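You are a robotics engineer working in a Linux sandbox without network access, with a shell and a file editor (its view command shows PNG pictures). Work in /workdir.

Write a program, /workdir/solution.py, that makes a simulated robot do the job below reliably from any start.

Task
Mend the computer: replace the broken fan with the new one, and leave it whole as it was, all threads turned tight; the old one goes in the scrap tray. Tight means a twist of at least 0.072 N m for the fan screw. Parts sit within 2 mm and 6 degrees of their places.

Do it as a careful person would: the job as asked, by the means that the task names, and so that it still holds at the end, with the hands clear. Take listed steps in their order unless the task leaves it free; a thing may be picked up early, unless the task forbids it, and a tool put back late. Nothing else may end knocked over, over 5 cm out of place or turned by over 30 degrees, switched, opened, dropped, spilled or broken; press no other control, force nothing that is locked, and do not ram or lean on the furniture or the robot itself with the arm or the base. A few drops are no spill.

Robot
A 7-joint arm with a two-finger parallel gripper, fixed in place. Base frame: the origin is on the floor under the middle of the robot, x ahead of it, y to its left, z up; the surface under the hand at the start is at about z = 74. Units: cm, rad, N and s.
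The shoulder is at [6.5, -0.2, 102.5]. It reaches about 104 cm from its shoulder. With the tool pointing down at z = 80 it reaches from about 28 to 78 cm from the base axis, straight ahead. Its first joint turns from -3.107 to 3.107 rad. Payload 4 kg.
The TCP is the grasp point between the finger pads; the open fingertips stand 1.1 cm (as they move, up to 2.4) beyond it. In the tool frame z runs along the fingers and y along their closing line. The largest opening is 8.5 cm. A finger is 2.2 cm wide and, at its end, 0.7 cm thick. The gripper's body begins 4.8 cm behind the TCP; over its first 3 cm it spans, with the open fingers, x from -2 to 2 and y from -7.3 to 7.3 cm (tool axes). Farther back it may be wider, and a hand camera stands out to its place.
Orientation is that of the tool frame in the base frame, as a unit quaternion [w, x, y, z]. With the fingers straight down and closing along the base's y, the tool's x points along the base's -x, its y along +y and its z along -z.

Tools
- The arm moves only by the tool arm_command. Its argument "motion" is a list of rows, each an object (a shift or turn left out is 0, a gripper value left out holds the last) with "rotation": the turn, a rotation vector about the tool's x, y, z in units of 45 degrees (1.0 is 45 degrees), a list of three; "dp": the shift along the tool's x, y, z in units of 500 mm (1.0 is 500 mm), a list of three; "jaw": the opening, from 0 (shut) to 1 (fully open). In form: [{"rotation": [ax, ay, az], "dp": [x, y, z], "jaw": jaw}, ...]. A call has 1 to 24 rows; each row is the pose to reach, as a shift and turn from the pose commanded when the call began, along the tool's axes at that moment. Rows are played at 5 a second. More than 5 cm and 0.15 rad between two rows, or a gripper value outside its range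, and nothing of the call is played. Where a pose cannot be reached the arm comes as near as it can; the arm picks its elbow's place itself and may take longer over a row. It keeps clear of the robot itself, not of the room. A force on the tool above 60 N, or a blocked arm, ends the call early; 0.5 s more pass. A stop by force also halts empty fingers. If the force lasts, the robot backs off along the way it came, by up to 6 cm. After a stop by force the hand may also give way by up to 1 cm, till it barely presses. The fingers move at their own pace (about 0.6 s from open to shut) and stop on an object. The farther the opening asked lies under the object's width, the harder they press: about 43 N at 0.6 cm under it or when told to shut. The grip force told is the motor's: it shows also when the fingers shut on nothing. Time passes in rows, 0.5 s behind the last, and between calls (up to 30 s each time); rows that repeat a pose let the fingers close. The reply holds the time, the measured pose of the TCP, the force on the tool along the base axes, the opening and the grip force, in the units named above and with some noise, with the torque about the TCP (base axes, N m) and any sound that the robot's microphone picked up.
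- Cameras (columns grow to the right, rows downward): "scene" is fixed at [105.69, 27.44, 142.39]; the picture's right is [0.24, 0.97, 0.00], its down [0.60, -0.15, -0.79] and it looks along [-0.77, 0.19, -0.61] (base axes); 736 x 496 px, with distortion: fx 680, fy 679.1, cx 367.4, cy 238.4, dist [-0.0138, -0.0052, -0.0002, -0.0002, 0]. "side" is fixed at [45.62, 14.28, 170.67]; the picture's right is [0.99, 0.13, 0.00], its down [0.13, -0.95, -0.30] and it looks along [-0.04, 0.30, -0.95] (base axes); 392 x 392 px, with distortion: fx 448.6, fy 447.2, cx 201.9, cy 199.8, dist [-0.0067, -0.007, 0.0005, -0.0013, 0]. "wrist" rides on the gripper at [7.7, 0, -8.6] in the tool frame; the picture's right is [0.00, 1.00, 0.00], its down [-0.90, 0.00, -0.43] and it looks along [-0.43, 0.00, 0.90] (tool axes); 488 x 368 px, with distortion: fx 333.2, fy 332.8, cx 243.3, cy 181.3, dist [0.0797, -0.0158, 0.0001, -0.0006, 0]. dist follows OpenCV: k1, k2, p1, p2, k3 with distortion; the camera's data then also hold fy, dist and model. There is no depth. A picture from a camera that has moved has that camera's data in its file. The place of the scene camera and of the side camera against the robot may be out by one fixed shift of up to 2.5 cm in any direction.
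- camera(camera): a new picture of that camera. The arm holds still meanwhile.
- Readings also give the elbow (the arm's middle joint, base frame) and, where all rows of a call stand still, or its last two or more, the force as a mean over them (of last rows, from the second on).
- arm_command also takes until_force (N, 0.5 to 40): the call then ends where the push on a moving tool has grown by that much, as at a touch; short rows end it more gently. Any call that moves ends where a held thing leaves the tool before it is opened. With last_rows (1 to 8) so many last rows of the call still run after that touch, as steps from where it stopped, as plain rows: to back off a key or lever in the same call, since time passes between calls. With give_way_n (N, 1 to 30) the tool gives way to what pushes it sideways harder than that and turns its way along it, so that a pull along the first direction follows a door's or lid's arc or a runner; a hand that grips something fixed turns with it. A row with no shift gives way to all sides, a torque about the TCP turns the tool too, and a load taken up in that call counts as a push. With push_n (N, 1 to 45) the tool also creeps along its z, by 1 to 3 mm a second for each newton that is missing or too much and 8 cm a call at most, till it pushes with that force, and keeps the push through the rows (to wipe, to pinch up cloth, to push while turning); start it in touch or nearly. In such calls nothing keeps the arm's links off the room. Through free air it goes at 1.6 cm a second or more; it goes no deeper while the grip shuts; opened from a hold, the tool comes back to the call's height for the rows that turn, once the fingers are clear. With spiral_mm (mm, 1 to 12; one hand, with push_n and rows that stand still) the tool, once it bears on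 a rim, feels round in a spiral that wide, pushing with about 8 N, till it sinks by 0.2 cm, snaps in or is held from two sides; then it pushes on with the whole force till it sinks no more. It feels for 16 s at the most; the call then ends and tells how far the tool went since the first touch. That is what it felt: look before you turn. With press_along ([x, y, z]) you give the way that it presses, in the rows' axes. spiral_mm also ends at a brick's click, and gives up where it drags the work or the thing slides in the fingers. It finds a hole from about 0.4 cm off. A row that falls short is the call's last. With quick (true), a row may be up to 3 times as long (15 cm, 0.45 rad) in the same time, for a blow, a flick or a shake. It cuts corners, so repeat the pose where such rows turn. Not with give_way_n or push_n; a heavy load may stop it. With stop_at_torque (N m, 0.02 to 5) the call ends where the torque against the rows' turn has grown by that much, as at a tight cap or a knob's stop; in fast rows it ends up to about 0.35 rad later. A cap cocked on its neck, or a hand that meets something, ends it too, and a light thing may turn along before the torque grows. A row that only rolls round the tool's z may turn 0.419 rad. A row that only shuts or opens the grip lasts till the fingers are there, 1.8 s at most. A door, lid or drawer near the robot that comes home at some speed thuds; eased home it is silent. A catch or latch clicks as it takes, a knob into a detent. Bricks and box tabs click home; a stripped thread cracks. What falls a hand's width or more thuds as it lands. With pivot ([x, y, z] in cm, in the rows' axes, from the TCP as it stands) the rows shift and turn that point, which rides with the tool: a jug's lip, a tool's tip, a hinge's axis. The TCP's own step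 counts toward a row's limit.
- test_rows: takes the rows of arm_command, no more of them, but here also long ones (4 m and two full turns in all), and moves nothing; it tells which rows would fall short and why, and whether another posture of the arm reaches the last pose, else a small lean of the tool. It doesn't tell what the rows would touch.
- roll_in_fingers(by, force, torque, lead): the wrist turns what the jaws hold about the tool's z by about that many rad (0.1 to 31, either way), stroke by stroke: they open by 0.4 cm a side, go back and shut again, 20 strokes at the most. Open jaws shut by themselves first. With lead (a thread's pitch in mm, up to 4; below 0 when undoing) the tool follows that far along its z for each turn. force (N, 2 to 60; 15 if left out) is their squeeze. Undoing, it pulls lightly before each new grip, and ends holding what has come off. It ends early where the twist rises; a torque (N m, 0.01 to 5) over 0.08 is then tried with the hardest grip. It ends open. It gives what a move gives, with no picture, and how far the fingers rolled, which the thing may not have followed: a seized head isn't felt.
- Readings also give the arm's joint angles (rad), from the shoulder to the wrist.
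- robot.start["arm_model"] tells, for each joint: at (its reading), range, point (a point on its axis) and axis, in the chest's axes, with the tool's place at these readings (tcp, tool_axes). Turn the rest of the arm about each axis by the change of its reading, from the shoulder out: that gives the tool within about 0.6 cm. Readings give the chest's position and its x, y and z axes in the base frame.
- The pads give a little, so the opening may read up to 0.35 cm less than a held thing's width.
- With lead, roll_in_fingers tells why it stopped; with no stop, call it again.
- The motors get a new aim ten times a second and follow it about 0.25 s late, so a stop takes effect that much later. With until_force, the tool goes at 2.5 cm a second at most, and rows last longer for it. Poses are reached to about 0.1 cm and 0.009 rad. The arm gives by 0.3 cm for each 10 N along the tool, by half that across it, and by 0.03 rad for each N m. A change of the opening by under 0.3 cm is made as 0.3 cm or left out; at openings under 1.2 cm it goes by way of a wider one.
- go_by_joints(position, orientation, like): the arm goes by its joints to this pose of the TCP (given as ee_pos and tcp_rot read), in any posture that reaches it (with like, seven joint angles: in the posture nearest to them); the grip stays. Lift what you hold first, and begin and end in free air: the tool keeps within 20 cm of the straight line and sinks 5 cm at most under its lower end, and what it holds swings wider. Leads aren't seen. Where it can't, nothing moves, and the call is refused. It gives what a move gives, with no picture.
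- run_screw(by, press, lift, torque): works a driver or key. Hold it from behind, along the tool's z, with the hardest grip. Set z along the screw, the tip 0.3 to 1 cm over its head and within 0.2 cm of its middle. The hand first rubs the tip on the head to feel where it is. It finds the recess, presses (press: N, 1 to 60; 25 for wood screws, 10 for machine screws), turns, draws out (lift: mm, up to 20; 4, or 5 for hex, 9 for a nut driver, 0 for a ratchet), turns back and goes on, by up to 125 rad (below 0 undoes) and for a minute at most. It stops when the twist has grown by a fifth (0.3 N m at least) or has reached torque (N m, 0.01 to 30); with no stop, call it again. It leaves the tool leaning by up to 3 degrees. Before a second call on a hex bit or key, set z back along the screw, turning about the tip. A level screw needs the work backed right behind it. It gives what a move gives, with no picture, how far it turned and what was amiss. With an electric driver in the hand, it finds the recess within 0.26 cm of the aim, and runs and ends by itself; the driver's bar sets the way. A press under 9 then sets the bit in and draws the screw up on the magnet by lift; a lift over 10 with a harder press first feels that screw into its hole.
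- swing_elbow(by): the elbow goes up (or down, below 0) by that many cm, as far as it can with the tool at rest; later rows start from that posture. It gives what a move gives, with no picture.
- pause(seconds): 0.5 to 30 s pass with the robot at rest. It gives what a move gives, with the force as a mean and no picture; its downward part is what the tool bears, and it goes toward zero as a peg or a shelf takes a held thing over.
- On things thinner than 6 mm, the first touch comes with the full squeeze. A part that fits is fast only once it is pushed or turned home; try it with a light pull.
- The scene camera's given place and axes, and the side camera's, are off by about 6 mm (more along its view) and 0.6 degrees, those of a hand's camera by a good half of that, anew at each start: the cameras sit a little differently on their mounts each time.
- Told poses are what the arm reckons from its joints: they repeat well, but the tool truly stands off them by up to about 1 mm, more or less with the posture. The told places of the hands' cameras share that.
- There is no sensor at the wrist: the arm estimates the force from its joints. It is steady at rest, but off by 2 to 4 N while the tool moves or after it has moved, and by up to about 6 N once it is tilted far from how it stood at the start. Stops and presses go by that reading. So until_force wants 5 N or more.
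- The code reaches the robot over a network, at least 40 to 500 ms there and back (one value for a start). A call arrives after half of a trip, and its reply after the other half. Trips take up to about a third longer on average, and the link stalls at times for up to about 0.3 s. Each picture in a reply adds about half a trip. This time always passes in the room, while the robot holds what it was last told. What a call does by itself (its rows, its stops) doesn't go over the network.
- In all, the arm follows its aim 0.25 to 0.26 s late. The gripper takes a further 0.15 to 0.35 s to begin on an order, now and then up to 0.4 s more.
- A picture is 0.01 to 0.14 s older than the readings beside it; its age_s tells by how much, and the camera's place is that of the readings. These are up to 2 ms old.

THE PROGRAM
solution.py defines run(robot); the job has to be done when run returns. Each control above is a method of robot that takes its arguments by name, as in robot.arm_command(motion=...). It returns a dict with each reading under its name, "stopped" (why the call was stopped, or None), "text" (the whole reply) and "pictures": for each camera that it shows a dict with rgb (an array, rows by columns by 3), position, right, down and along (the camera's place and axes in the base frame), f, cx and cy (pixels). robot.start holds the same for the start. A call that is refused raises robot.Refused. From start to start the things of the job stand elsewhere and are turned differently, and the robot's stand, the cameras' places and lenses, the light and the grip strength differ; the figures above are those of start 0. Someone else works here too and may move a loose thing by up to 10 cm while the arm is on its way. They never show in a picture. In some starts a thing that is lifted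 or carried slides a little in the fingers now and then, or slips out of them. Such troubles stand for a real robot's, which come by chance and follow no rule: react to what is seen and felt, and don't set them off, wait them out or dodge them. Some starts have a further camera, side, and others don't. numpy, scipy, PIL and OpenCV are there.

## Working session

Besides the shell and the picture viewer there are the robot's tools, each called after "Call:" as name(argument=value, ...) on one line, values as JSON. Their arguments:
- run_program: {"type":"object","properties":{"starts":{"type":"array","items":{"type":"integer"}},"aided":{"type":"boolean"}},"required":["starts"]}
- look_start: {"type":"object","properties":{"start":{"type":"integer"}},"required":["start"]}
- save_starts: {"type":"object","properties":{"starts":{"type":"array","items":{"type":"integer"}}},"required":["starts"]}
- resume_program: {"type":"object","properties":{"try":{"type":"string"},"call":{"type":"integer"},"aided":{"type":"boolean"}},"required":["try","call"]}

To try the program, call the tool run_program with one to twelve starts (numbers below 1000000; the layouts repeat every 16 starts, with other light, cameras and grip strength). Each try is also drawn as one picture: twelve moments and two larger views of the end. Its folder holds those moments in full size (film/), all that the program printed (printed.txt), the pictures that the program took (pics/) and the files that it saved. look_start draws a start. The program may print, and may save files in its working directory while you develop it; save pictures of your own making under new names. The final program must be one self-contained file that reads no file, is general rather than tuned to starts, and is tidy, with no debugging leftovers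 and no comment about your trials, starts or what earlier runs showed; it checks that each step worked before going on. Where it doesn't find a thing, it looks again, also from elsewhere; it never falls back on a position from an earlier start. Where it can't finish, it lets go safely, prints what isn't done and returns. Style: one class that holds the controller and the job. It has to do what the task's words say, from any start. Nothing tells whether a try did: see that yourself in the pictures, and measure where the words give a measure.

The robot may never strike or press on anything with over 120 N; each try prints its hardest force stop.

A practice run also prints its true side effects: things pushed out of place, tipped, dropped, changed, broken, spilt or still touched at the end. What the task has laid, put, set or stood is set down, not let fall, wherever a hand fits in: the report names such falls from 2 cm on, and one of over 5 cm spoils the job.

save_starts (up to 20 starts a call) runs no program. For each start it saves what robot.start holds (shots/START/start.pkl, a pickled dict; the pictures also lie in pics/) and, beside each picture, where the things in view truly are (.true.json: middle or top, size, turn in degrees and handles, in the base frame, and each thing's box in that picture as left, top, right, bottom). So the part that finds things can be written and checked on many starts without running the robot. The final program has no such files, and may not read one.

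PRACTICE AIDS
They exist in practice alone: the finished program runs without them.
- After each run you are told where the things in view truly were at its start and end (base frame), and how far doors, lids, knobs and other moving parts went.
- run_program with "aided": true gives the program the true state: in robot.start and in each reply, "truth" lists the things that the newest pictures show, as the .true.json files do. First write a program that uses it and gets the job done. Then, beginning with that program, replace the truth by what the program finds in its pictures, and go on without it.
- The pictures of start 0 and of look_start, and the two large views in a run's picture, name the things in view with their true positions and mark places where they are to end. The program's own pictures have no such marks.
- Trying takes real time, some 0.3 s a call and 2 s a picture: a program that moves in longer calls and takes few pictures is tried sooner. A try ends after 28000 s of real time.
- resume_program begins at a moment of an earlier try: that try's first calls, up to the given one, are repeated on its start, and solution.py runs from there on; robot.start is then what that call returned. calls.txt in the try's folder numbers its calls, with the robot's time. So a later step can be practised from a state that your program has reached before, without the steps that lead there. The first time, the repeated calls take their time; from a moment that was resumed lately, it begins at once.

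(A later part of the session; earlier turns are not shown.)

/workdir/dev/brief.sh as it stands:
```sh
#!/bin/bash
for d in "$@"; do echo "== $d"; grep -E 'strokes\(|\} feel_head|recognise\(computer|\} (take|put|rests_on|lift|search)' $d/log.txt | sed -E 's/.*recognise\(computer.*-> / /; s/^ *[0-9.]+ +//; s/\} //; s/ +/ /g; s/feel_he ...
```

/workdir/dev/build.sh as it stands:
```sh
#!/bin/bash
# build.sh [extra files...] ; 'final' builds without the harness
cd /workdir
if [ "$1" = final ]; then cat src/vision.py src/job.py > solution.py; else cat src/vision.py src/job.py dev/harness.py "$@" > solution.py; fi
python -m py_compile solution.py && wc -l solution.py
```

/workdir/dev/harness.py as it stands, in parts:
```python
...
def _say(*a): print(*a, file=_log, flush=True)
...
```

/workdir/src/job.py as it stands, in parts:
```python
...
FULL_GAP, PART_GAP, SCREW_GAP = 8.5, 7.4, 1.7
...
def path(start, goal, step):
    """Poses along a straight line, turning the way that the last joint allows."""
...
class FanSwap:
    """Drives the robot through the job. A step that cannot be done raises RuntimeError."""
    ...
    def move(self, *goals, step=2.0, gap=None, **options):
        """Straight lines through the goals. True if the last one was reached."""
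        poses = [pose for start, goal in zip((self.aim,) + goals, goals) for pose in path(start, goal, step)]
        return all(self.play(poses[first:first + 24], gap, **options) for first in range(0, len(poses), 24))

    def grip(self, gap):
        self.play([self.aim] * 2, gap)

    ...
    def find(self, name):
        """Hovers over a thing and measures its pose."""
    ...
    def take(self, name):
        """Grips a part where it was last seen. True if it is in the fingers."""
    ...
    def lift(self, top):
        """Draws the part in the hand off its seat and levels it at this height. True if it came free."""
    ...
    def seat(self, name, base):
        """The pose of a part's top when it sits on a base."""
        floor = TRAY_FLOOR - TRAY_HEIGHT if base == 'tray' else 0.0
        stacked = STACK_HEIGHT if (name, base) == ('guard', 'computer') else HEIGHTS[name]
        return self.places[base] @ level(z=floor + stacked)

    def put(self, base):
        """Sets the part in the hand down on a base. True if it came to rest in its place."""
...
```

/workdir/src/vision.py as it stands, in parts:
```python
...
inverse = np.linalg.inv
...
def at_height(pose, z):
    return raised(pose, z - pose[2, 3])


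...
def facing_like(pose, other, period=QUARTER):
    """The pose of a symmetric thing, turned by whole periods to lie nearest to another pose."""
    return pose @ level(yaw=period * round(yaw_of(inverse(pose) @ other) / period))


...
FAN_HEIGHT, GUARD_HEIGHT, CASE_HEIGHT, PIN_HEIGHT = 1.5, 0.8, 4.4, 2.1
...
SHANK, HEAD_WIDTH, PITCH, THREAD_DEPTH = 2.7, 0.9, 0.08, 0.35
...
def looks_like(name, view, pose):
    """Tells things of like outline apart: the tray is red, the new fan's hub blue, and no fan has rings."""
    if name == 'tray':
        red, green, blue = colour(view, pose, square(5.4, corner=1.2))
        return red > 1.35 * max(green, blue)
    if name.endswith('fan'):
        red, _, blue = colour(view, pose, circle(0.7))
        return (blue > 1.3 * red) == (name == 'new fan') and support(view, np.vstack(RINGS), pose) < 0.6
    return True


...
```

View /workdir/start0/pics/000_scene.png

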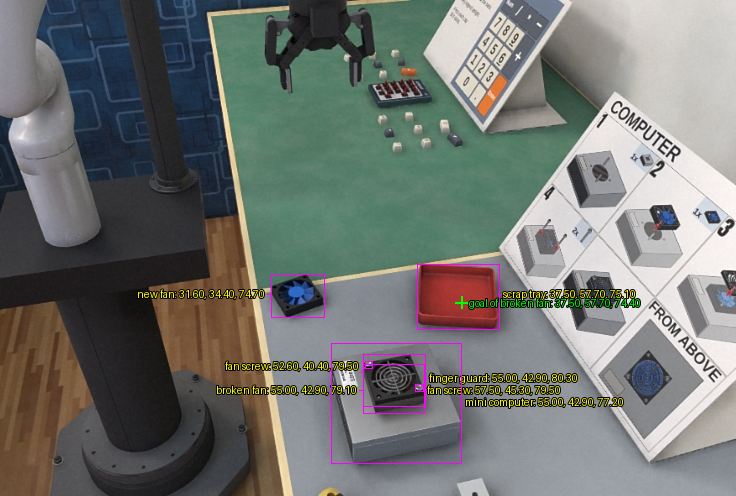

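```bash
cd /workdir && sed -i 's/support(view, np.vstack(RINGS), pose) < 0.6/support(view, np.vstack(RINGS), pose) < 0.3/' src/vision.py && grep -n "RINGS), pose" src/vision.py && tail -60 runs/040_start59/log.txt | cut -c1-220; sed -n 135,150p runs/040_start59/calls.txt | cut -c1-200
```

```text
278:        return (blue > 1.3 * red) == (name == 'new fan') and support(view, np.vstack(RINGS), pose) < 0.3
 516.3   take(stack) {
 516.3     grasp_of(stack, (24.28 56.96 75.20 y65.5 t0.2)) -> (24.28 56.96 75.34 y155.5 t0.2)
 519.7     move((24.28 56.96 78.84 y155.5 t0.2), gap=7.400) -> True p[24.22, 56.91, 78.5] e[-0.06 -0.05 -0.34] F[0.5, 0.5, 0.2] gap7.45/0  
           PIC wrist new[26.5, 38.2, 74.7] y108.0 t0; guard[24.2, 56.9, 74.8] y66.0 t0; screw[25.4, 53.8, 75.9] y-131.0 t0; screw[23.0, 60.3, 75.9] y-132.0 t0; bro[31.4, 49.1, 76.8] y0.0 t52; compu[40.1, 47.8, 77.2] y0.0
 519.7     spot(stack, view, [1:(24.28 56.96 75.20 y65.5 t0.2)], 0.300, n6) -> (24.31 56.96 75.28 y65.5 t0.2) sup 0.86
 523.8     move((24.28 56.96 75.34 y155.5 t0.2), step=0.400, until_force=8) -> False p[24.27, 56.99, 76.08] e[0. 0. 0.] F[0.3, -2.2, 4.5] gap6.88/1 stopped in row 9: the force on the tool changed by 
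 523.8   } take -> False
 523.8   find(stack) {
 527.1       move((24.27 56.99 78.58 y155.5 t0.1), (24.27 56.99 87.02 y155.5 t0.1), step=1.200) -> True p[24.25, 56.95, 86.82] e[-0.02 -0.04 -0.2 ] F[0.9, -0.3, -0.5] gap7.49/0  
 529.4       move((24.28 56.96 87.02 y155.5 t0.0), step=2.500) -> True p[24.24, 56.94, 86.78] e[-0.04 -0.02 -0.24] F[0.9, -0.3, -0.5] gap7.49/0  
 529.4     travel((24.28 56.96 87.02 y155.5 t0.0)) -> True p[24.24, 56.94, 86.78] e[-0.04 -0.02 -0.24] F[0.9, -0.3, -0.5] gap7.49/0   J[1.326, 0.833, 0.14, 1.169, -0.112, 1.145, -1.613]
             PIC wrist new[26.5, 38.2, 74.7] y108.0 t0; guard[24.2, 56.9, 74.8] y66.0 t0; screw[25.5, 53.8, 75.9] y-131.0 t0; screw[23.0, 60.3, 75.9] y-132.0 t0; bro[31.4, 49.1, 76.8] y0.0 t52; compu[40.1, 47.8, 77.2] y0
 529.4       spot(stack, view, [1:(24.28 56.96 75.20 y65.5 t0.2)], 4, n6) -> (24.30 57.00 75.22 y65.5 t0.4) sup 0.95
 529.4     recognise(stack, (24.28 56.96 75.20 y65.5 t0.2)) -> (24.30 57.00 75.22 y65.5 t0.4)
 529.4   } find -> (24.30 57.00 75.22 y65.5 t0.4)
 529.4   take(stack) {
 529.4     grasp_of(stack, (24.30 57.00 75.22 y65.5 t0.4)) -> (24.30 57.00 75.35 y-114.5 t0.4)
 535.6       move((24.31 56.98 87.02 y-114.5 t0.4), step=2.500) -> True p[24.33, 56.95, 86.78] e[ 0.02 -0.03 -0.24] F[0.6, -0.6, 1.6] gap7.49/0  
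 535.6     travel((24.31 56.98 87.02 y-114.5 t0.4)) -> True p[24.33, 56.95, 86.78] e[ 0.02 -0.03 -0.24] F[0.6, -0.6, 1.6] gap7.49/0   J[1.141, 0.848, -0.241, 1.162, 0.199, 1.147, -0.236]
 537.5     move((24.31 56.98 78.85 y-114.5 t0.4), gap=7.400) -> True p[24.31, 56.98, 78.59] e[-0.   -0.   -0.26] F[0.5, -0.2, 1.3] gap7.49/0  
           PIC wrist new[26.5, 38.2, 74.7] y108.0 t0; guard[24.2, 56.9, 74.8] y66.0 t0; screw[25.5, 53.8, 75.9] y-131.0 t0; screw[23.0, 60.3, 75.9] y-132.0 t0; bro[31.4, 49.1, 76.8] y0.0 t52; compu[40.1, 47.8, 77.2] y0.0
 537.5     spot(stack, view, [1:(24.30 57.00 75.22 y65.5 t0.4)], 0.300, n6) -> (24.31 57.03 75.30 y65.5 t0.5) sup 0.94
 541.7     move((24.30 57.00 75.35 y-114.5 t0.4), step=0.400, until_force=8) -> False p[24.3, 57.03, 76.17] e[0. 0. 0.] F[1.0, -0.1, 4.7] gap6.50/0 stopped in row 9: the force on the tool changed by 
 541.7   } take -> False
 541.7   find(stack) {
 544.6       move((24.29 57.02 78.67 y-114.2 t0.3), (24.29 57.02 87.02 y-114.2 t0.3), step=1.200) -> True p[24.3, 56.95, 86.68] e[ 0.01 -0.07 -0.34] F[0.3, -0.1, -0.1] gap7.41/0  
 549.4       move((24.30 57.00 87.02 y155.5 t0.0), step=2.500) -> True p[24.32, 56.98, 86.69] e[ 0.02 -0.02 -0.33] F[0.2, -1.1, 1.0] gap7.41/0  
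 549.4     travel((24.30 57.00 87.02 y155.5 t0.0)) -> True p[24.32, 56.98, 86.69] e[ 0.02 -0.02 -0.33] F[0.2, -1.1, 1.0] gap7.41/0   J[1.326, 0.838, 0.145, 1.161, -0.119, 1.152, -1.614]
             PIC wrist new[26.5, 38.2, 74.7] y108.0 t0; guard[24.2, 57.0, 74.8] y66.0 t0; screw[25.4, 53.8, 75.9] y-131.0 t0; screw[23.0, 60.3, 75.9] y-132.0 t0; bro[31.4, 49.1, 76.8] y0.0 t52; compu[40.1, 47.8, 77.2] y0
 549.4       spot(stack, view, [1:(24.30 57.00 75.22 y65.5 t0.4)], 4, n6) -> (24.26 57.02 75.25 y65.6 t0.3) sup 0.95
 549.4     recognise(stack, (24.30 57.00 75.22 y65.5 t0.4)) -> (24.26 57.02 75.25 y65.6 t0.3)
 549.4   } find -> (24.26 57.02 75.25 y65.6 t0.3)
 549.4   take(stack) {
 549.4     grasp_of(stack, (24.26 57.02 75.25 y65.6 t0.3)) -> (23.99 56.43 75.64 y-114.4 t20.3)
 556.3       move((23.50 55.32 87.02 y-114.4 t20.3), step=2.500) -> True p[23.53, 55.25, 86.69] e[ 0.03 -0.07 -0.33] F[-1.1, -0.6, -0.1] gap7.41/0  
 556.3     travel((23.50 55.32 87.02 y-114.4 t20.3)) -> True p[23.53, 55.25, 86.69] e[ 0.03 -0.07 -0.33] F[-1.1, -0.6, -0.1] gap7.41/0   J[1.155, 0.625, -0.201, 1.695, 0.351, 0.506, -0.433]
 558.2     move((23.50 55.32 78.93 y-114.4 t20.3), gap=7.400) -> True p[23.48, 55.26, 78.6] e[-0.02 -0.06 -0.33] F[-0.5, 1.0, 2.4] gap7.41/0  
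           PIC wrist new[26.5, 38.2, 74.7] y108.0 t0; guard[24.2, 57.0, 74.8] y66.0 t0; screw[25.4, 53.8, 75.9] y-131.0 t0; screw[23.0, 60.3, 75.9] y-132.0 t0; bro[31.4, 49.1, 76.8] y0.0 t52; compu[40.1, 47.8, 77.2] y0.0
 558.2     spot(stack, view, [1:(24.26 57.02 75.25 y65.6 t0.3)], 0.300, n6) -> (24.25 57.06 75.26 y65.5 t0.5) sup 0.97
 562.3     move((23.99 56.43 75.64 y-114.4 t20.3), step=0.400, until_force=8) -> False p[23.94, 56.26, 76.35] e[0. 0. 0.] F[-0.5, -0.7, 4.1] gap6.88/0 stopped in row 9: the force on the tool changed by 
 562.3   } take -> False
 562.3   find(stack) {
 565.1       move((23.57 55.46 78.69 y-114.6 t20.5), (23.57 55.46 87.02 y-114.6 t20.5), step=1.200) -> True p[23.59, 55.33, 86.77] e[ 0.02 -0.13 -0.25] F[0.2, 0.0, -0.3] gap7.41/0  
 570.6       move((24.26 57.02 87.02 y155.6 t0.0), step=2.500) -> True p[24.3, 56.89, 86.72] e[ 0.04 -0.13 -0.3 ] F[-0.3, -0.8, 0.1] gap7.41/0  
 570.6     travel((24.26 57.02 87.02 y155.6 t0.0)) -> True p[24.3, 56.89, 86.72] e[ 0.04 -0.13 -0.3 ] F[-0.3, -0.8, 0.1] gap7.41/0   J[1.328, 0.834, 0.152, 1.168, -0.129, 1.148, -1.599]
             PIC wrist new[26.5, 38.2, 74.7] y108.0 t0; guard[24.3, 57.1, 74.8] y65.0 t0; screw[25.5, 54.0, 75.9] y-131.0 t0; screw[23.1, 60.5, 75.9] y-132.0 t0; bro[31.4, 49.1, 76.8] y0.0 t52; compu[40.1, 47.8, 77.2] y0
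 570.6       spot(stack, view, [1:(24.26 57.02 75.25 y65.6 t0.3)], 4, n6) -> (24.39 57.22 75.21 y65.3 t0.2) sup 0.94
 570.6     recognise(stack, (24.26 57.02 75.25 y65.6 t0.3)) -> (24.39 57.22 75.21 y65.3 t0.2)
 570.6   } find -> (24.39 57.22 75.21 y65.3 t0.2)
 570.6   take(stack) {
 570.6     grasp_of(stack, (24.39 57.22 75.21 y65.3 t0.2)) -> (24.39 57.22 75.34 y155.3 t0.2)
 573.9     move((24.40 57.21 78.84 y155.3 t0.2), gap=7.400) -> True p[24.3, 57.1, 78.58] e[-0.1  -0.11 -0.26] F[-0.3, -0.5, 2.4] gap7.41/0  
           PIC wrist new[26.5, 38.2, 74.7] y108.0 t0; guard[24.3, 57.1, 74.8] y65.0 t0; screw[25.5, 54.0, 75.9] y-131.0 t0; screw[23.1, 60.5, 75.9] y-132.0 t0; bro[31.4, 49.1, 76.8] y0.0 t52; compu[40.1, 47.8, 77.2] y0.0
 573.9     spot(stack, view, [1:(24.39 57.22 75.21 y65.3 t0.2)], 0.300, n6) -> (24.37 57.18 75.29 y65.4 t0.2) sup 0.85
 578.2     move((24.39 57.22 75.34 y155.3 t0.2), step=0.400, until_force=8) -> False p[24.36, 57.24, 76.17] e[0. 0. 0.] F[-0.1, -0.1, 7.2] gap6.57/0 stopped in row 9: the force on the tool changed by 
 578.2   } take -> False
 578.2 stand_clear() {
 581.3   move((24.37 57.23 78.67 y155.7 t0.3), (24.37 57.23 87.02 y155.7 t0.3), step=1.200) -> True p[24.4, 57.08, 86.71] e[ 0.03 -0.15 -0.31] F[0.6, -0.8, 1.0] gap7.49/0  
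 583.2   move((24.37 57.23 95.02 y155.7 t0.3)) -> True p[24.43, 57.11, 94.68] e[ 0.06 -0.12 -0.34] F[-0.8, -1.3, -0.7] gap7.49/0  
 583.2 } stand_clear -> None
135 425.9 s arm_command
136 426.3 s camera
137 429.6 s arm_command
138 431.7 s arm_command
139 433.6 s arm_command
140 434.0 s camera
141 439.2 s arm_command
142 442.9 s arm_command
143 443.2 s camera
144 447.8 s arm_command
145 453.5 s arm_command
146 454.5 s arm_command
147 455.1 s camera
148 458.9 s arm_command
149 461.8 s arm_command
150 463.0 s swing_elbow
```

```bash
cd /workdir && dev/build.sh dev/tortB.py && grep -n "INJECT\|slipped" runs/040_start59/log.txt runs/040_start59/printed.txt | head; grep -n "put(tray" -A32 runs/040_start59/log.txt | head -80 | cut -c1-230
```

```text
996 solution.py
196: 431.7   put(tray) {
197- 431.7     lift(84.123) {
198- 433.6       move((40.15 47.93 81.71 y90.2 t0.0), step=0.300) -> True p[40.11, 48.0, 81.62] e[-0.04  0.07 -0.09] F[0.7, -1.1, -0.5] gap6.00/28  
199-             PIC wrist new[26.5, 38.2, 74.7] y108.0 t0; guard[40.0, 47.9, 81.4] y0.0 t0; screw[37.7, 45.4, 80.7] y165.0 t0; screw[42.5, 50.4, 80.7] y166.0 t0; bro[40.1, 47.9, 80.3] y0.0 t0; compu[40.1, 47.8, 77.2] y0.0 t0;
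200- 433.6       spot(computer, view, [2:(40.15 47.86 78.42 y0.4 t0.0)], 1, n6) -> (40.12 47.88 78.40 y0.3 t0.9) sup 0.98
201- 439.2       move((40.15 47.93 82.91 y90.2 t0.0), (40.15 47.93 83.91 y90.2 t0.0), (40.15 47.93 83.91 y90.2 t0.0), step=0.800) -> True p[40.11, 48.02, 83.89] e[-0.04  0.09 -0.02] F[0.8, -0.4, -0.8] gap6.00/29  
202- 439.2     } lift -> True
203- 442.9     move((24.22 56.52 83.91 y155.9 t0.0), step=2.000) -> True p[24.3, 56.52, 83.82] e[ 0.08 -0.   -0.09] F[-1.1, -1.4, 1.3] gap6.00/29  
204-           PIC wrist new[26.5, 38.2, 74.7] y108.0 t0; guard[24.3, 56.5, 82.4] y66.0 t5; screw[25.6, 53.3, 81.8] y-130.0 t5; screw[23.2, 59.8, 81.5] y-132.0 t5; bro[31.4, 49.1, 76.8] y0.0 t52; compu[40.1, 47.8, 77.2] y0.0 t0;
205- 442.9     spot(stack, view, [4:(24.30 56.52 84.04 y65.6 t0.2)], 1.500, n6) -> (24.38 56.55 82.84 y65.6 t4.6) sup 0.63
206- 442.9     spot(tray, view, [1:(24.22 56.52 76.22 y65.9 t0.0)], 12) -> (24.09 56.59 76.22 y65.3 t0.0) sup 0.84
207- 447.8     move((24.02 56.55 80.20 y155.6 t4.6), step=0.800) -> True p[24.03, 56.58, 80.12] e[ 0.01  0.03 -0.08] F[1.5, 0.2, 1.2] gap6.00/28  
208- 453.5     move((24.02 56.55 76.90 y155.6 t4.6), step=0.140, until_force=6) -> True p[24.11, 56.53, 76.8] e[ 0.09 -0.02 -0.1 ] F[0.1, 0.6, 2.2] gap6.00/29  
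209- 454.5     move((24.02 56.55 76.80 y155.6 t4.6)) -> True p[24.1, 56.55, 76.72] e[ 0.08 -0.   -0.08] F[0.4, -1.1, 1.0] gap6.00/28  
210-           PIC wrist new[26.5, 38.2, 74.7] y108.0 t0; guard[24.0, 56.5, 75.2] y66.0 t0; screw[25.2, 53.4, 75.9] y-130.0 t0; screw[22.7, 59.9, 76.0] y-132.0 t0; bro[31.4, 49.1, 76.8] y0.0 t52; compu[40.1, 47.8, 77.2] y0.0 t0;
211- 454.5     spot(stack, view, [4:(24.10 56.59 75.73 y65.7 t0.3)], 1.500, n6) -> (24.13 56.59 75.73 y65.6 t0.4) sup 0.78
212- 458.9     grip(7.400) -> None p[24.1, 56.55, 76.73] e[ 0.08 -0.   -0.07] F[0.4, -1.0, 1.0] gap7.41/0  
213- 458.9   } put -> True
214- 458.9   rests_on(stack, tray) {
215- 458.9     find(stack) {
216- 461.8         move((24.21 56.53 79.29 y155.6 t4.6), (24.21 56.53 87.02 y155.6 t4.6), step=1.200) -> True p[24.3, 56.51, 86.97] e[ 0.09 -0.02 -0.05] F[0.2, 0.1, 0.8] gap7.41/0  
217- 464.0         move((24.13 56.59 87.02 y155.6 t0.0), step=2.500) -> True p[24.24, 56.52, 86.93] e[ 0.11 -0.07 -0.09] F[-1.0, -1.2, 1.2] gap7.41/0  
218- 464.0       travel((24.13 56.59 87.02 y155.6 t0.0)) -> True p[24.24, 56.52, 86.93] e[ 0.11 -0.07 -0.09] F[-1.0, -1.2, 1.2] gap7.41/0   J[1.316, 0.824, 0.126, 1.182, -0.105, 1.145, -1.614]
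219-               PIC wrist new[26.5, 38.2, 74.7] y108.0 t0; guard[24.0, 56.6, 74.8] y66.0 t0; screw[25.2, 53.4, 75.9] y-130.0 t0; screw[22.8, 59.9, 75.9] y-132.0 t0; bro[31.4, 49.1, 76.8] y0.0 t52; compu[40.1, 47.8, 77.2] y0.0 t
220- 464.0         spot(stack, view, [1:(24.13 56.59 75.73 y65.6 t0.4)], 4, n6) -> (24.08 56.61 75.22 y65.6 t0.4) sup 0.94
221- 464.0       recognise(stack, (24.13 56.59 75.73 y65.6 t0.4)) -> (24.08 56.61 75.22 y65.6 t0.4)
222- 464.0     } find -> (24.08 56.61 75.22 y65.6 t0.4)
223- 464.0     spot(tray, view, [1:(24.09 56.59 76.22 y65.3 t0.0)], 2) -> (23.96 56.66 76.22 y65.4 t0.0) sup 0.98
224- 464.0   } rests_on -> False
225- 464.0   find(stack) {
226- 467.6       move((24.08 56.61 87.02 y155.6 t0.0), step=2.500) -> True p[24.19, 56.62, 87.02] e[ 0.11  0.01 -0.  ] F[-0.8, -0.9, 0.0] gap7.41/0  
227- 467.6     travel((24.08 56.61 87.02 y155.6 t0.0)) -> True p[24.19, 56.62, 87.02] e[ 0.11  0.01 -0.  ] F[-0.8, -0.9, 0.0] gap7.41/0   J[1.318, 0.824, 0.126, 1.178, -0.105, 1.147, -1.614]
228-             PIC wrist new[26.5, 38.2, 74.7] y108.0 t0; guard[24.0, 56.6, 74.8] y66.0 t0; screw[25.2, 53.4, 75.9] y-130.0 t0; screw[22.8, 59.9, 75.9] y-132.0 t0; bro[31.4, 49.1, 76.8] y0.0 t52; compu[40.1, 47.8, 77.2] y0.0 t0;
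```

Call:
run_program(starts=[59], aided=true)

```text
start 59: the program ran to its end; ended at 1051 s after 340 calls; force stops 0; side effects: none; picture: runs/041_start59/film.png
truly, at the start (base frame, cm): new fan middle [26.5, 38.2, 74.7], turned 108.0 degrees; finger guard middle [40.0, 47.9, 80.3], turned 0.0 degrees; fan screw middle [37.6, 45.4, 79.5], turned 0.0 degrees; fan screw middle [42.5, 50.3, 79.5], turned 0.0 degrees; broken fan middle [40.0, 47.9, 79.1], turned 0.0 degrees; scrap tray top [24.0, 56.5, 74.4], turned -24.0 degrees; yellow cross screwdriver middle [58.0, 42.4, 75.5], turned 36.0 degrees; mini computer middle [40.0, 47.9, 77.2], turned 0.0 degrees
truly, at the end (base frame, cm): new fan middle [40.1, 48.0, 79.1], turned 90.0 degrees; finger guard middle [40.0, 47.9, 80.3], turned 0.0 degrees; fan screw middle [37.6, 45.5, 79.5], turned 99.0 degrees; fan screw middle [42.5, 50.3, 79.5], turned 126.0 degrees; broken fan middle [24.2, 56.5, 75.1], turned 66.0 degrees; scrap tray top [24.0, 56.5, 74.4], turned -24.0 degrees; scrap tray middle [24.0, 56.5, 75.1], turned -24.0 degrees; mini computer middle [40.1, 47.9, 77.2], turned 0.0 degrees; leaflet middle [36.3, 80.5, 87.3], turned -13.0 degrees; yellow cross screwdriver middle [58.0, 42.4, 75.5], turned 36.0 degrees
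INJECT new fan f 0.25
The new fan slipped out of the fingers.
The new fan is fitted, its screws are tight and the old one lies in the tray.
```

```bash
cd /workdir && dev/brief.sh runs/041_start59; grep -n "put(tray" -A14 runs/041_start59/log.txt | head -40 | cut -c1-230; cat dev/slips2.py; ls dev
```

```text
== runs/041_start59
 (40.00 47.85 y-0.1) (39.94 47.93 y-0.1) (40.08 47.90 y-0.0) h0.359 s9 (40.12 47.82 y0.4) h0.699 s4 (40.14 47.87 y0.6) h0.389 s9 (40.20 47.85 y0.2) h0.689 s4 take lift put rests_on take lift put:False take lift put rests_on take lift put rests_on (40.19 47.83 y0.2) h0.699 s9 (40.13 47.85 y-0.2) h0.389 s8 (40.10 47.84 y-0.4) h0.699 s8 (40.13 47.89 y-0.3) h0.379 s8 (40.15 47.88 y-0.3) rests_on rests_on 
196: 433.4   put(tray) {
197- 433.4     lift(84.123) {
198- 435.3       move((40.17 47.86 81.71 y89.9 t0.0), step=0.300) -> True p[40.1, 47.89, 81.71] e[-0.07  0.03  0.  ] F[-0.3, -0.6, 0.6] gap6.00/28  
199-             PIC wrist new[26.5, 38.2, 74.7] y108.0 t0; guard[40.1, 47.9, 81.6] y0.0 t0; screw[37.7, 45.5, 80.8] y164.0 t0; screw[42.6, 50.3, 80.8] y166.0 t0; bro[40.1, 47.9, 80.4] y0.0 t0; compu[40.1, 47.9, 77.2] y0.0 t0;
200- 435.3       spot(computer, view, [2:(40.20 47.85 78.42 y0.2 t0.0)], 1, n6) -> (40.08 47.88 78.42 y0.0 t1.9) sup 0.98
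201- 440.7       move((40.17 47.86 82.91 y89.9 t0.0), (40.17 47.86 83.91 y89.9 t0.0), (40.17 47.86 83.91 y89.9 t0.0), step=0.800) -> True p[40.15, 47.89, 83.94] e[-0.02  0.03  0.03] F[1.0, -0.4, 0.6] gap6.00/28  
202- 440.7     } lift -> True
203- 443.7     move((24.24 56.57 83.91 y155.9 t0.0), step=2.000) -> True p[24.18, 56.63, 83.92] e[-0.06  0.06  0.01] F[-0.6, -0.1, 1.4] gap6.00/29  
204-           PIC wrist new[26.5, 38.2, 74.7] y108.0 t0; guard[24.2, 56.6, 83.8] y66.0 t0; screw[25.4, 53.4, 83.1] y-131.0 t0; screw[23.0, 59.9, 83.0] y-128.0 t0; bro[24.2, 56.6, 82.6] y66.0 t0; compu[40.1, 47.9, 77.2] y0.0 t0;
205- 443.7     spot(stack, view, [4:(24.18 56.63 84.14 y65.8 t0.3)], 1.500, n6) -> (24.30 56.65 84.25 y65.8 t0.2) sup 0.74
206- 443.7     spot(tray, view, [1:(24.24 56.57 76.22 y65.9 t0.0)], 12) -> (24.27 56.52 76.22 y65.8 t0.0) sup 1.00
207- 449.9     move((24.22 56.44 78.78 y156.0 t0.2), step=0.800) -> True p[24.21, 56.48, 78.7] e[-0.01  0.04 -0.08] F[0.4, -0.3, 0.4] gap6.00/29  
208- 454.9     move((24.22 56.44 75.48 y156.0 t0.2), step=0.140, until_force=6) -> False p[24.19, 56.53, 76.48] e[0. 0. 0.] F[1.0, -0.5, 2.7] gap6.00/29 stopped in row 20: the force on the tool changed b 
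209-           PIC wrist new[26.5, 38.2, 74.7] y108.0 t0; guard[24.2, 56.5, 76.3] y66.0 t0; screw[25.4, 53.3, 75.9] y-130.0 t0; screw[23.0, 59.7, 75.9] y-128.0 t0; bro[24.2, 56.5, 75.2] y66.0 t0; compu[40.1, 47.9, 77.2] y0.0 t0;
210- 454.9     spot(stack, view, [4:(24.31 56.55 76.81 y66.2 t0.3)], 1.500, n6) -> (24.27 56.58 76.80 y66.3 t0.5) sup 0.78
import re,glob,sys,numpy as np
for pat in sys.argv[1:]:
  for d in sorted(glob.glob('/workdir/runs/'+pat)):
    out=[]
    for l in open(d+'/log.txt'):
        m=re.search(r'spot\((guard|stack|new fan|old fan), view, \[4:\((\S+) (\S+) (\S+) y(\S+) t(\S+)\)\], 1.500, n6\) -> \((\S+) (\S+) (\S+) y(\S+) t(\S+)\)',l)
        if m:
            v=np.array(m.groups()[1:],float); dd=v[5:]-v[:5]
            if np.abs(dd[:3]).max()>0.2 or abs(dd[4])>1.5: out.append((l.split()[0],m[1],np.round(dd,2).tolist()))
        if 'left the tool' in l or 'heard' in l: out.append(l.strip()[:60]+' ... '+l.strip()[-90:])
    if out: print(d.split('/')[-1],*out,sep='\n   ')
base.py
brief.sh
build.sh
data.py
data2.py
drop1.py
e1.py
e10.py
e11.py
e12.py
e2.py
e3.py
e4.py
e5.py
e6.py
e7.py
e8.py
e9.py
harness.py
job_v1.py
job_v2.py
out.png
p.sh
p1.py
p2.py
sheet.py
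slips.py
slips2.py
t1.py
t10.py
t11.py
t12.py
t13.py
t2.py
t3.py
t4.py
t5.py
t6.py
t7.py
t8.py
t9.py
tortA.py
tortB.py
vision_v1.py
vt.py
```

```bash
cd /workdir && cat > dev/tortC.py <<'EOF'


# ---- injected separation: the guard alone goes to the tray, the old fan is dropped on the way
_bring = FanSwap.bring
def _bring2(self, name, base):
    if name == 'stack' and not getattr(self, 'done_c', False):
        self.done_c = True
        rng = np.random.default_rng(int(self.robot.start['pictures']['scene']['rgb'].sum()))
        _say('INJECT begin')
        self.places['guard'] = self.places['stack']
        self.find('guard'); self.take('guard'); self.put('tray')
        self.places['old fan'] = self.seat('old fan', 'computer')
        self.find('old fan'); self.take('old fan')
        top = self.table + CASE_HEIGHT + PIN_HEIGHT + 0.9 + SHANK - GUARD_HEIGHT - 1.2
        self.lift(top)
        goal = at_height(facing_like(self.places['tray'], self.aim @ self.in_hand), top)
        way = path(self.aim, goal @ inverse(self.in_hand), 0.5)
        f = rng.uniform(0.0, 0.6)
        self.move(way[int(f * len(way))])
        self.held = None
        self.grip(PART_GAP)
        print('INJECT old fan f %.2f' % f); _say('INJECT end f %.2f' % f)
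        self.places['stack'] = self.places.pop('guard')
        del self.places['old fan']
    return _bring(self, name, base)
FanSwap.bring = _bring2
EOF
dev/build.sh dev/tortC.py
```

```text
988 solution.py
```

Call:
run_program(starts=[60,61,62,63,64,65], aided=true)

```text
start 60: the program ran to its end; ended at 536 s after 224 calls; force stops 0; side effects: none; picture: runs/042_start60/film.png
truly, at the start (base frame, cm): new fan middle [25.0, 35.6, 74.7], turned 178.0 degrees; finger guard middle [45.0, 42.9, 80.3], turned 0.0 degrees; fan screw middle [42.6, 40.4, 79.5], turned 0.0 degrees; fan screw middle [47.5, 45.3, 79.5], turned 0.0 degrees; broken fan middle [45.0, 42.9, 79.1], turned 0.0 degrees; scrap tray top [26.0, 51.5, 74.4], turned -27.0 degrees; mini computer middle [45.0, 42.9, 77.2], turned 0.0 degrees; yellow cross screwdriver middle [62.1, 38.0, 75.5], turned 35.0 degrees
truly, at the end (base frame, cm): new fan middle [25.0, 35.6, 74.7], turned 178.0 degrees; finger guard middle [26.2, 51.5, 74.8], turned 63.0 degrees; fan screw middle [27.3, 48.3, 75.9], turned -146.0 degrees; fan screw middle [25.2, 54.9, 75.9], turned -146.0 degrees; broken fan middle [43.5, 42.8, 80.4], turned 48.0 degrees; scrap tray top [26.0, 51.5, 74.4], turned -27.0 degrees; scrap tray middle [26.0, 51.5, 75.1], turned -27.0 degrees; mini computer middle [45.0, 42.5, 77.2], turned 1.0 degrees; leaflet middle [49.0, 76.0, 87.3], turned 14.0 degrees; yellow cross screwdriver middle [62.1, 38.0, 75.5], turned 35.0 degrees
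INJECT old fan f 0.11
Stopped: the old fan is not on the computer. Not done: put the old fan in the tray, fit the new fan, fit the guard, tighten the screws, look the work over.

start 61: the program ran to its end; ended at 1227 s after 480 calls; force stops 0; side effects: none; picture: runs/042_start61/film.png
truly, at the start (base frame, cm): new fan middle [39.6, 40.0, 74.7], turned -134.0 degrees; finger guard middle [55.0, 47.9, 80.3], turned 0.0 degrees; fan screw middle [52.6, 45.4, 79.5], turned 0.0 degrees; fan screw middle [57.5, 50.3, 79.5], turned 0.0 degrees; broken fan middle [55.0, 47.9, 79.1], turned 0.0 degrees; scrap tray top [36.2, 52.5, 74.4], turned 82.0 degrees
truly, at the end (base frame, cm): new fan middle [55.1, 47.9, 79.1], turned 180.0 degrees; finger guard middle [55.1, 47.8, 80.3], turned 0.0 degrees; fan screw middle [52.6, 45.4, 79.5], turned 129.0 degrees; fan screw middle [57.5, 50.3, 79.5], turned 129.0 degrees; broken fan middle [36.4, 52.6, 75.1], turned -98.0 degrees; scrap tray top [36.2, 52.5, 74.4], turned 82.0 degrees; scrap tray middle [36.2, 52.5, 75.1], turned 82.0 degrees; mini computer middle [55.0, 47.8, 77.2], turned 0.0 degrees; leaflet middle [66.1, 68.7, 87.3], turned 6.0 degrees; yellow cross screwdriver middle [72.0, 43.4, 75.5], turned 28.0 degrees
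INJECT old fan f 0.35
The new fan is fitted, its screws are tight and the old one lies in the tray.

start 62: the program ran to its end; ended at 1273 s after 456 calls; force stops 0; side effects: none; picture: runs/042_start62/film.png
truly, at the start (base frame, cm): new fan middle [27.6, 33.3, 74.7], turned 21.0 degrees; finger guard middle [45.0, 37.9, 80.3], turned 0.0 degrees; fan screw middle [42.6, 35.4, 79.5], turned 0.0 degrees; fan screw middle [47.5, 40.3, 79.5], turned 0.0 degrees; broken fan middle [45.0, 37.9, 79.1], turned 0.0 degrees; scrap tray top [28.3, 46.7, 74.4], turned -13.0 degrees; mini computer middle [45.0, 37.9, 77.2], turned 0.0 degrees; yellow cross screwdriver middle [66.0, 33.1, 75.5], turned 39.0 degrees
truly, at the end (base frame, cm): new fan middle [45.0, 37.9, 79.1], turned -1.0 degrees; finger guard middle [44.9, 37.9, 80.3], turned -1.0 degrees; broken fan middle [26.9, 46.9, 75.1], turned 73.0 degrees; scrap tray top [26.8, 47.0, 74.4], turned -18.0 degrees; scrap tray middle [26.8, 47.0, 75.1], turned -18.0 degrees; mini computer middle [45.0, 37.9, 77.2], turned -1.0 degrees; leaflet middle [44.4, 70.6, 87.3], turned 15.0 degrees
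INJECT old fan f 0.11
The old fan slipped out of the fingers.
The new fan is fitted, its screws are tight and the old one lies in the tray.

start 63: the program ran to its end; ended at 606 s after 231 calls; force stops 0; side effects: none; picture: runs/042_start63/film.png
truly, at the start (base frame, cm): new fan middle [23.5, 30.4, 74.7], turned -105.0 degrees; finger guard middle [45.0, 37.9, 80.3], turned 0.0 degrees; fan screw middle [42.6, 35.4, 79.5], turned 0.0 degrees; fan screw middle [47.5, 40.3, 79.5], turned 0.0 degrees; broken fan middle [45.0, 37.9, 79.1], turned 0.0 degrees; scrap tray top [24.4, 43.6, 74.4], turned 7.0 degrees; mini computer middle [45.0, 37.9, 77.2], turned 0.0 degrees; scrap tray middle [24.4, 43.6, 75.1], turned 7.0 degrees
truly, at the end (base frame, cm): new fan middle [23.5, 30.4, 74.7], turned -105.0 degrees; finger guard middle [26.3, 44.0, 74.8], turned 6.0 degrees; fan screw middle [23.8, 41.3, 75.9], turned 167.0 degrees; fan screw middle [28.2, 47.0, 75.9], turned -121.0 degrees; broken fan middle [44.2, 37.1, 80.2], turned -3.0 degrees; scrap tray top [24.6, 43.8, 74.4], turned 9.0 degrees; scrap tray middle [24.6, 43.8, 75.1], turned 9.0 degrees; mini computer middle [45.2, 37.7, 77.2], turned 0.0 degrees; leaflet middle [40.2, 73.1, 87.3], turned 19.0 degrees
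INJECT old fan f 0.00
Stopped: the old fan is not on the computer. Not done: put the old fan in the tray, fit the new fan, fit the guard, tighten the screws, look the work over.

start 64: the program ran to its end; ended at 756 s after 255 calls; force stops 0; side effects: none; picture: runs/042_start64/film.png
truly, at the start (base frame, cm): new fan middle [31.6, 34.4, 74.7], turned -76.0 degrees; finger guard middle [55.0, 42.9, 80.3], turned 0.0 degrees; fan screw middle [52.6, 40.4, 79.5], turned 0.0 degrees; fan screw middle [57.5, 45.3, 79.5], turned 0.0 degrees; broken fan middle [55.0, 42.9, 79.1], turned 0.0 degrees; scrap tray top [37.5, 57.7, 74.4], turned -18.0 degrees
truly, at the end (base frame, cm): new fan middle [31.6, 34.4, 74.7], turned -76.0 degrees; finger guard middle [60.4, 43.0, 78.9], turned 157.0 degrees; fan screw middle [63.5, 44.4, 77.9], turned 38.0 degrees; fan screw middle [57.3, 41.4, 79.9], turned -80.0 degrees; broken fan middle [47.0, 44.6, 77.0], turned 0.0 degrees; scrap tray top [37.5, 57.7, 74.4], turned -18.0 degrees; mini computer middle [55.0, 42.9, 77.2], turned 0.0 degrees; yellow cross screwdriver middle [74.0, 37.5, 75.5], turned 34.0 degrees; scrap tray middle [37.5, 57.7, 75.1], turned -18.0 degrees; leaflet middle [48.2, 79.1, 87.3], turned 2.0 degrees
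INJECT old fan f 0.26
The old fan slipped out of the fingers.
Stopped: the old fan is not on the computer. Not done: put the old fan in the tray, fit the new fan, fit the guard, tighten the screws, look the work over.

start 65: the program ran to its end; ended at 614 s after 258 calls; force stops 0; side effects: none; picture: runs/042_start65/film.png
truly, at the start (base frame, cm): new fan middle [23.9, 44.5, 74.7], turned -155.0 degrees; finger guard middle [45.0, 47.9, 80.3], turned 0.0 degrees; fan screw middle [42.6, 45.4, 79.5], turned 0.0 degrees; fan screw middle [47.5, 50.3, 79.5], turned 0.0 degrees; broken fan middle [45.0, 47.9, 79.1], turned 0.0 degrees; scrap tray top [39.0, 62.6, 74.4], turned 0.0 degrees; mini computer middle [45.0, 47.9, 77.2], turned 0.0 degrees; scrap tray middle [39.0, 62.6, 75.1], turned 0.0 degrees
truly, at the end (base frame, cm): new fan middle [23.9, 44.5, 74.7], turned -155.0 degrees; finger guard middle [45.4, 50.9, 80.0], turned -46.0 degrees; fan screw middle [42.0, 50.9, 80.2], turned -30.0 degrees; fan screw middle [49.0, 51.2, 79.7], turned 138.0 degrees; broken fan middle [43.3, 44.6, 79.1], turned 73.0 degrees; scrap tray top [39.0, 62.6, 74.4], turned 0.0 degrees; mini computer middle [45.2, 47.9, 77.2], turned 1.0 degrees; yellow cross screwdriver middle [61.8, 43.1, 75.5], turned 25.0 degrees; scrap tray middle [39.0, 62.6, 75.1], turned 0.0 degrees; leaflet middle [39.5, 81.4, 87.3], turned 3.0 degrees
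INJECT old fan f 0.14
The old fan slipped out of the fingers.
Stopped: the old fan is not on the computer. Not done: put the old fan in the tray, fit the new fan, fit the guard, tighten the screws, look the work over.
```

```bash
cd /workdir && for s in 60 63; do echo "=== $s"; sed -n '/INJECT end/,$p' runs/042_start$s/log.txt | grep -v "move(\|travel(\|grip(" | head -48 | cut -c1-200 | sed -E 's/PIC wrist.*(bro[^;]*;).*/PIC \1/'; done
```

```text
=== 60
INJECT end f 0.11
 414.0 bring(stack, tray) {
 414.0   find(stack) {
             PIC bro[43.5, 42.8, 80.4] y48.0 t25;
 418.7       spot(stack, view, [1:(26.30 51.41 75.25 y63.0 t0.2)], 4, n6) -> (26.23 51.44 75.15 y62.9 t0.5) sup 0.94
 418.7     recognise(stack, (26.30 51.41 75.25 y63.0 t0.2)) -> (26.23 51.44 75.15 y62.9 t0.5)
 418.7   } find -> (26.23 51.44 75.15 y62.9 t0.5)
 418.7 } bring -> None
 418.7 bring(old fan, computer) {
 418.7   find(old fan) {
             PIC bro[43.5, 42.8, 80.4] y48.0 t25;
 422.7       spot(old fan, view, [1:(35.49 46.95 75.49 y-0.0 t0.0)], 4, n6) -> None
 422.7       spot(old fan, view, [6:(35.49 46.95 75.49 y-0.0 t0.0)], 15.294, n6) -> (27.24 50.44 76.92 y-29.0 t3.5) sup 0.51
 422.7     recognise(old fan, (35.49 46.95 75.49 y-0.0 t0.0)) -> (27.24 50.44 76.92 y-29.0 t3.5)
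             PIC bro[43.5, 42.8, 80.4] y48.0 t25;
 430.6       spot(old fan, view, [1:(27.24 50.44 76.92 y-29.0 t3.5)], 4, n6) -> (26.88 51.24 76.31 y-27.1 t2.7) sup 0.52
 430.6     recognise(old fan, (27.24 50.44 76.92 y-29.0 t3.5)) -> (26.88 51.24 76.31 y-27.1 t2.7)
 430.6   } find -> (26.88 51.24 76.31 y-27.1 t2.7)
 430.6   take(old fan) {
 430.6     grasp_of(old fan, (26.88 51.24 76.31 y-27.1 t2.7)) -> (26.86 51.26 76.89 y152.9 t2.7)
           PIC bro[43.5, 42.8, 80.4] y48.0 t25;
 434.6     spot(old fan, view, [1:(26.88 51.24 76.31 y-27.1 t2.7)], 0.300, n6) -> None
 434.6   } take -> False
 434.6   find(old fan) {
             PIC bro[43.5, 42.8, 80.4] y48.0 t25;
 439.0       spot(old fan, view, [1:(26.88 51.24 76.31 y-27.1 t2.7)], 4, n6) -> (26.57 51.38 75.06 y-25.7 t7.5) sup 0.58
 439.0     recognise(old fan, (26.88 51.24 76.31 y-27.1 t2.7)) -> (26.57 51.38 75.06 y-25.7 t7.5)
 439.0   } find -> (26.57 51.38 75.06 y-25.7 t7.5)
 439.0   take(old fan) {
 439.0     grasp_of(old fan, (26.57 51.38 75.06 y-25.7 t7.5)) -> (24.89 52.33 76.44 y154.3 t15.5)
           PIC bro[43.5, 42.8, 80.4] y48.0 t25;
 443.4     spot(old fan, view, [1:(26.57 51.38 75.06 y-25.7 t7.5)], 0.300, n6) -> None
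 443.4   } take -> False
 443.4   find(old fan) {
             PIC bro[43.5, 42.8, 80.4] y48.0 t25;
 448.1       spot(old fan, view, [1:(26.57 51.38 75.06 y-25.7 t7.5)], 4, n6) -> None
 448.1       spot(old fan, view, [6:(26.57 51.38 75.49 y-0.0 t0.0)], 15.415, n6) -> (26.89 51.33 76.23 y-26.5 t4.6) sup 0.54
 448.1     recognise(old fan, (26.57 51.38 75.06 y-25.7 t7.5)) -> (26.89 51.33 76.23 y-26.5 t4.6)
 448.1   } find -> (26.89 51.33 76.23 y-26.5 t4.6)
 448.1   take(old fan) {
 448.1     grasp_of(old fan, (26.89 51.33 76.23 y-26.5 t4.6)) -> (26.87 51.37 76.81 y153.5 t4.6)
           PIC bro[43.5, 42.8, 80.4] y48.0 t25;
 453.5     spot(old fan, view, [1:(26.89 51.33 76.23 y-26.5 t4.6)], 0.300, n6) -> None
 453.5   } take -> False
 453.5   find(old fan) {
             PIC bro[43.5, 42.8, 80.4] y48.0 t25;
 457.9       spot(old fan, view, [1:(26.89 51.33 76.23 y-26.5 t4.6)], 4, n6) -> (26.48 51.36 75.11 y-26.3 t5.5) sup 0.60
 457.9     recognise(old fan, (26.89 51.33 76.23 y-26.5 t4.6)) -> (26.48 51.36 75.11 y-26.3 t5.5)
=== 63
INJECT end f 0.00
 441.7 bring(stack, tray) {
 441.7   find(stack) {
             PIC bro[44.2, 37.1, 80.2] y-3.0 t21;
 447.2       spot(stack, view, [1:(24.40 43.33 75.17 y7.7 t0.2)], 4, n6) -> (24.48 43.29 75.01 y7.6 t0.3) sup 0.88
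 447.2     recognise(stack, (24.40 43.33 75.17 y7.7 t0.2)) -> (24.48 43.29 75.01 y7.6 t0.3)
 447.2   } find -> (24.48 43.29 75.01 y7.6 t0.3)
 447.2 } bring -> None
 447.2 bring(old fan, computer) {
 447.2   find(old fan) {
             PIC bro[44.2, 37.1, 80.2] y-3.0 t21;
 451.0       spot(old fan, view, [1:(34.83 40.61 75.44 y-0.0 t0.0)], 4, n6) -> None
 451.0       spot(old fan, view, [6:(34.83 40.61 75.44 y-0.0 t0.0)], 15.694, n6) -> (24.94 42.72 75.79 y7.7 t1.0) sup 0.53
 451.0     recognise(old fan, (34.83 40.61 75.44 y-0.0 t0.0)) -> (24.96 42.68 75.84 y7.7 t0.0)
             PIC bro[44.2, 37.1, 80.2] y-3.0 t21;
 458.0       spot(old fan, view, [1:(24.96 42.68 75.84 y7.7 t0.0)], 4, n6) -> None
 458.0       spot(old fan, view, [6:(24.96 42.68 75.44 y-0.0 t0.0)], 15.700, n6) -> (24.78 42.78 76.18 y8.0 t3.0) sup 0.52
 458.0     recognise(old fan, (24.96 42.68 75.84 y7.7 t0.0)) -> (24.78 42.78 76.18 y8.0 t3.0)
 458.0   } find -> (24.78 42.78 76.18 y8.0 t3.0)
 458.0   take(old fan) {
 458.0     grasp_of(old fan, (24.78 42.78 76.18 y8.0 t3.0)) -> (24.78 42.81 76.76 y97.9 t3.0)
           PIC bro[44.2, 37.1, 80.2] y-3.0 t21;
 466.6     spot(old fan, view, [1:(24.78 42.78 76.18 y8.0 t3.0)], 0.300, n6) -> None
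 466.6   } take -> False
 466.6   find(old fan) {
             PIC bro[44.2, 37.1, 80.2] y-3.0 t21;
 471.8       spot(old fan, view, [1:(24.78 42.78 76.18 y8.0 t3.0)], 4, n6) -> None
 471.8       spot(old fan, view, [6:(24.78 42.78 75.44 y-0.0 t0.0)], 15.715, n6) -> None
 471.8       spot(old fan, view, [432:(24.78 43.89 73.98 y-0.0 t14.3)], 10, n6) -> (24.52 43.22 74.39 y8.2 t31.0) sup 0.57
 471.8     recognise(old fan, (24.78 42.78 76.18 y8.0 t3.0)) -> (24.52 43.22 74.39 y8.2 t31.0)
 471.8   } find -> (24.52 43.22 74.39 y8.2 t31.0)
 471.8   take(old fan) {
 471.8     grasp_of(old fan, (24.52 43.22 74.39 y8.2 t31.0)) -> (24.30 44.52 76.17 y97.1 t11.0)
           PIC bro[44.2, 37.1, 80.2] y-3.0 t21;
 506.0     spot(old fan, view, [1:(24.52 43.22 74.39 y8.2 t31.0)], 0.300, n6) -> None
 506.0   } take -> False
 506.0   find(old fan) {
             PIC bro[44.2, 37.1, 80.2] y-3.0 t21;
 511.5       spot(old fan, view, [1:(24.52 43.22 74.39 y8.2 t31.0)], 4, n6) -> None
 511.5       spot(old fan, view, [6:(24.52 43.22 75.44 y-0.0 t0.0)], 15.687, n6) -> None
 511.5       spot(old fan, view, [440:(24.52 44.33 73.98 y-0.0 t14.3)], 10, n6) -> (24.66 42.91 75.27 y8.4 t43.0) sup 0.55
 511.5     recognise(old fan, (24.52 43.22 74.39 y8.2 t31.0)) -> (24.66 42.91 75.27 y8.4 t43.0)
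 511.5   } find -> (24.66 42.91 75.27 y8.4 t43.0)
 511.5   take(old fan) {
 511.5     grasp_of(old fan, (24.66 42.91 75.27 y8.4 t43.0)) -> (24.65 42.80 76.32 y97.3 t23.0)
           PIC bro[44.2, 37.1, 80.2] y-3.0 t21;
 542.2     spot(old fan, view, [1:(24.66 42.91 75.27 y8.4 t43.0)], 0.300, n6) -> None
 542.2   } take -> False
```

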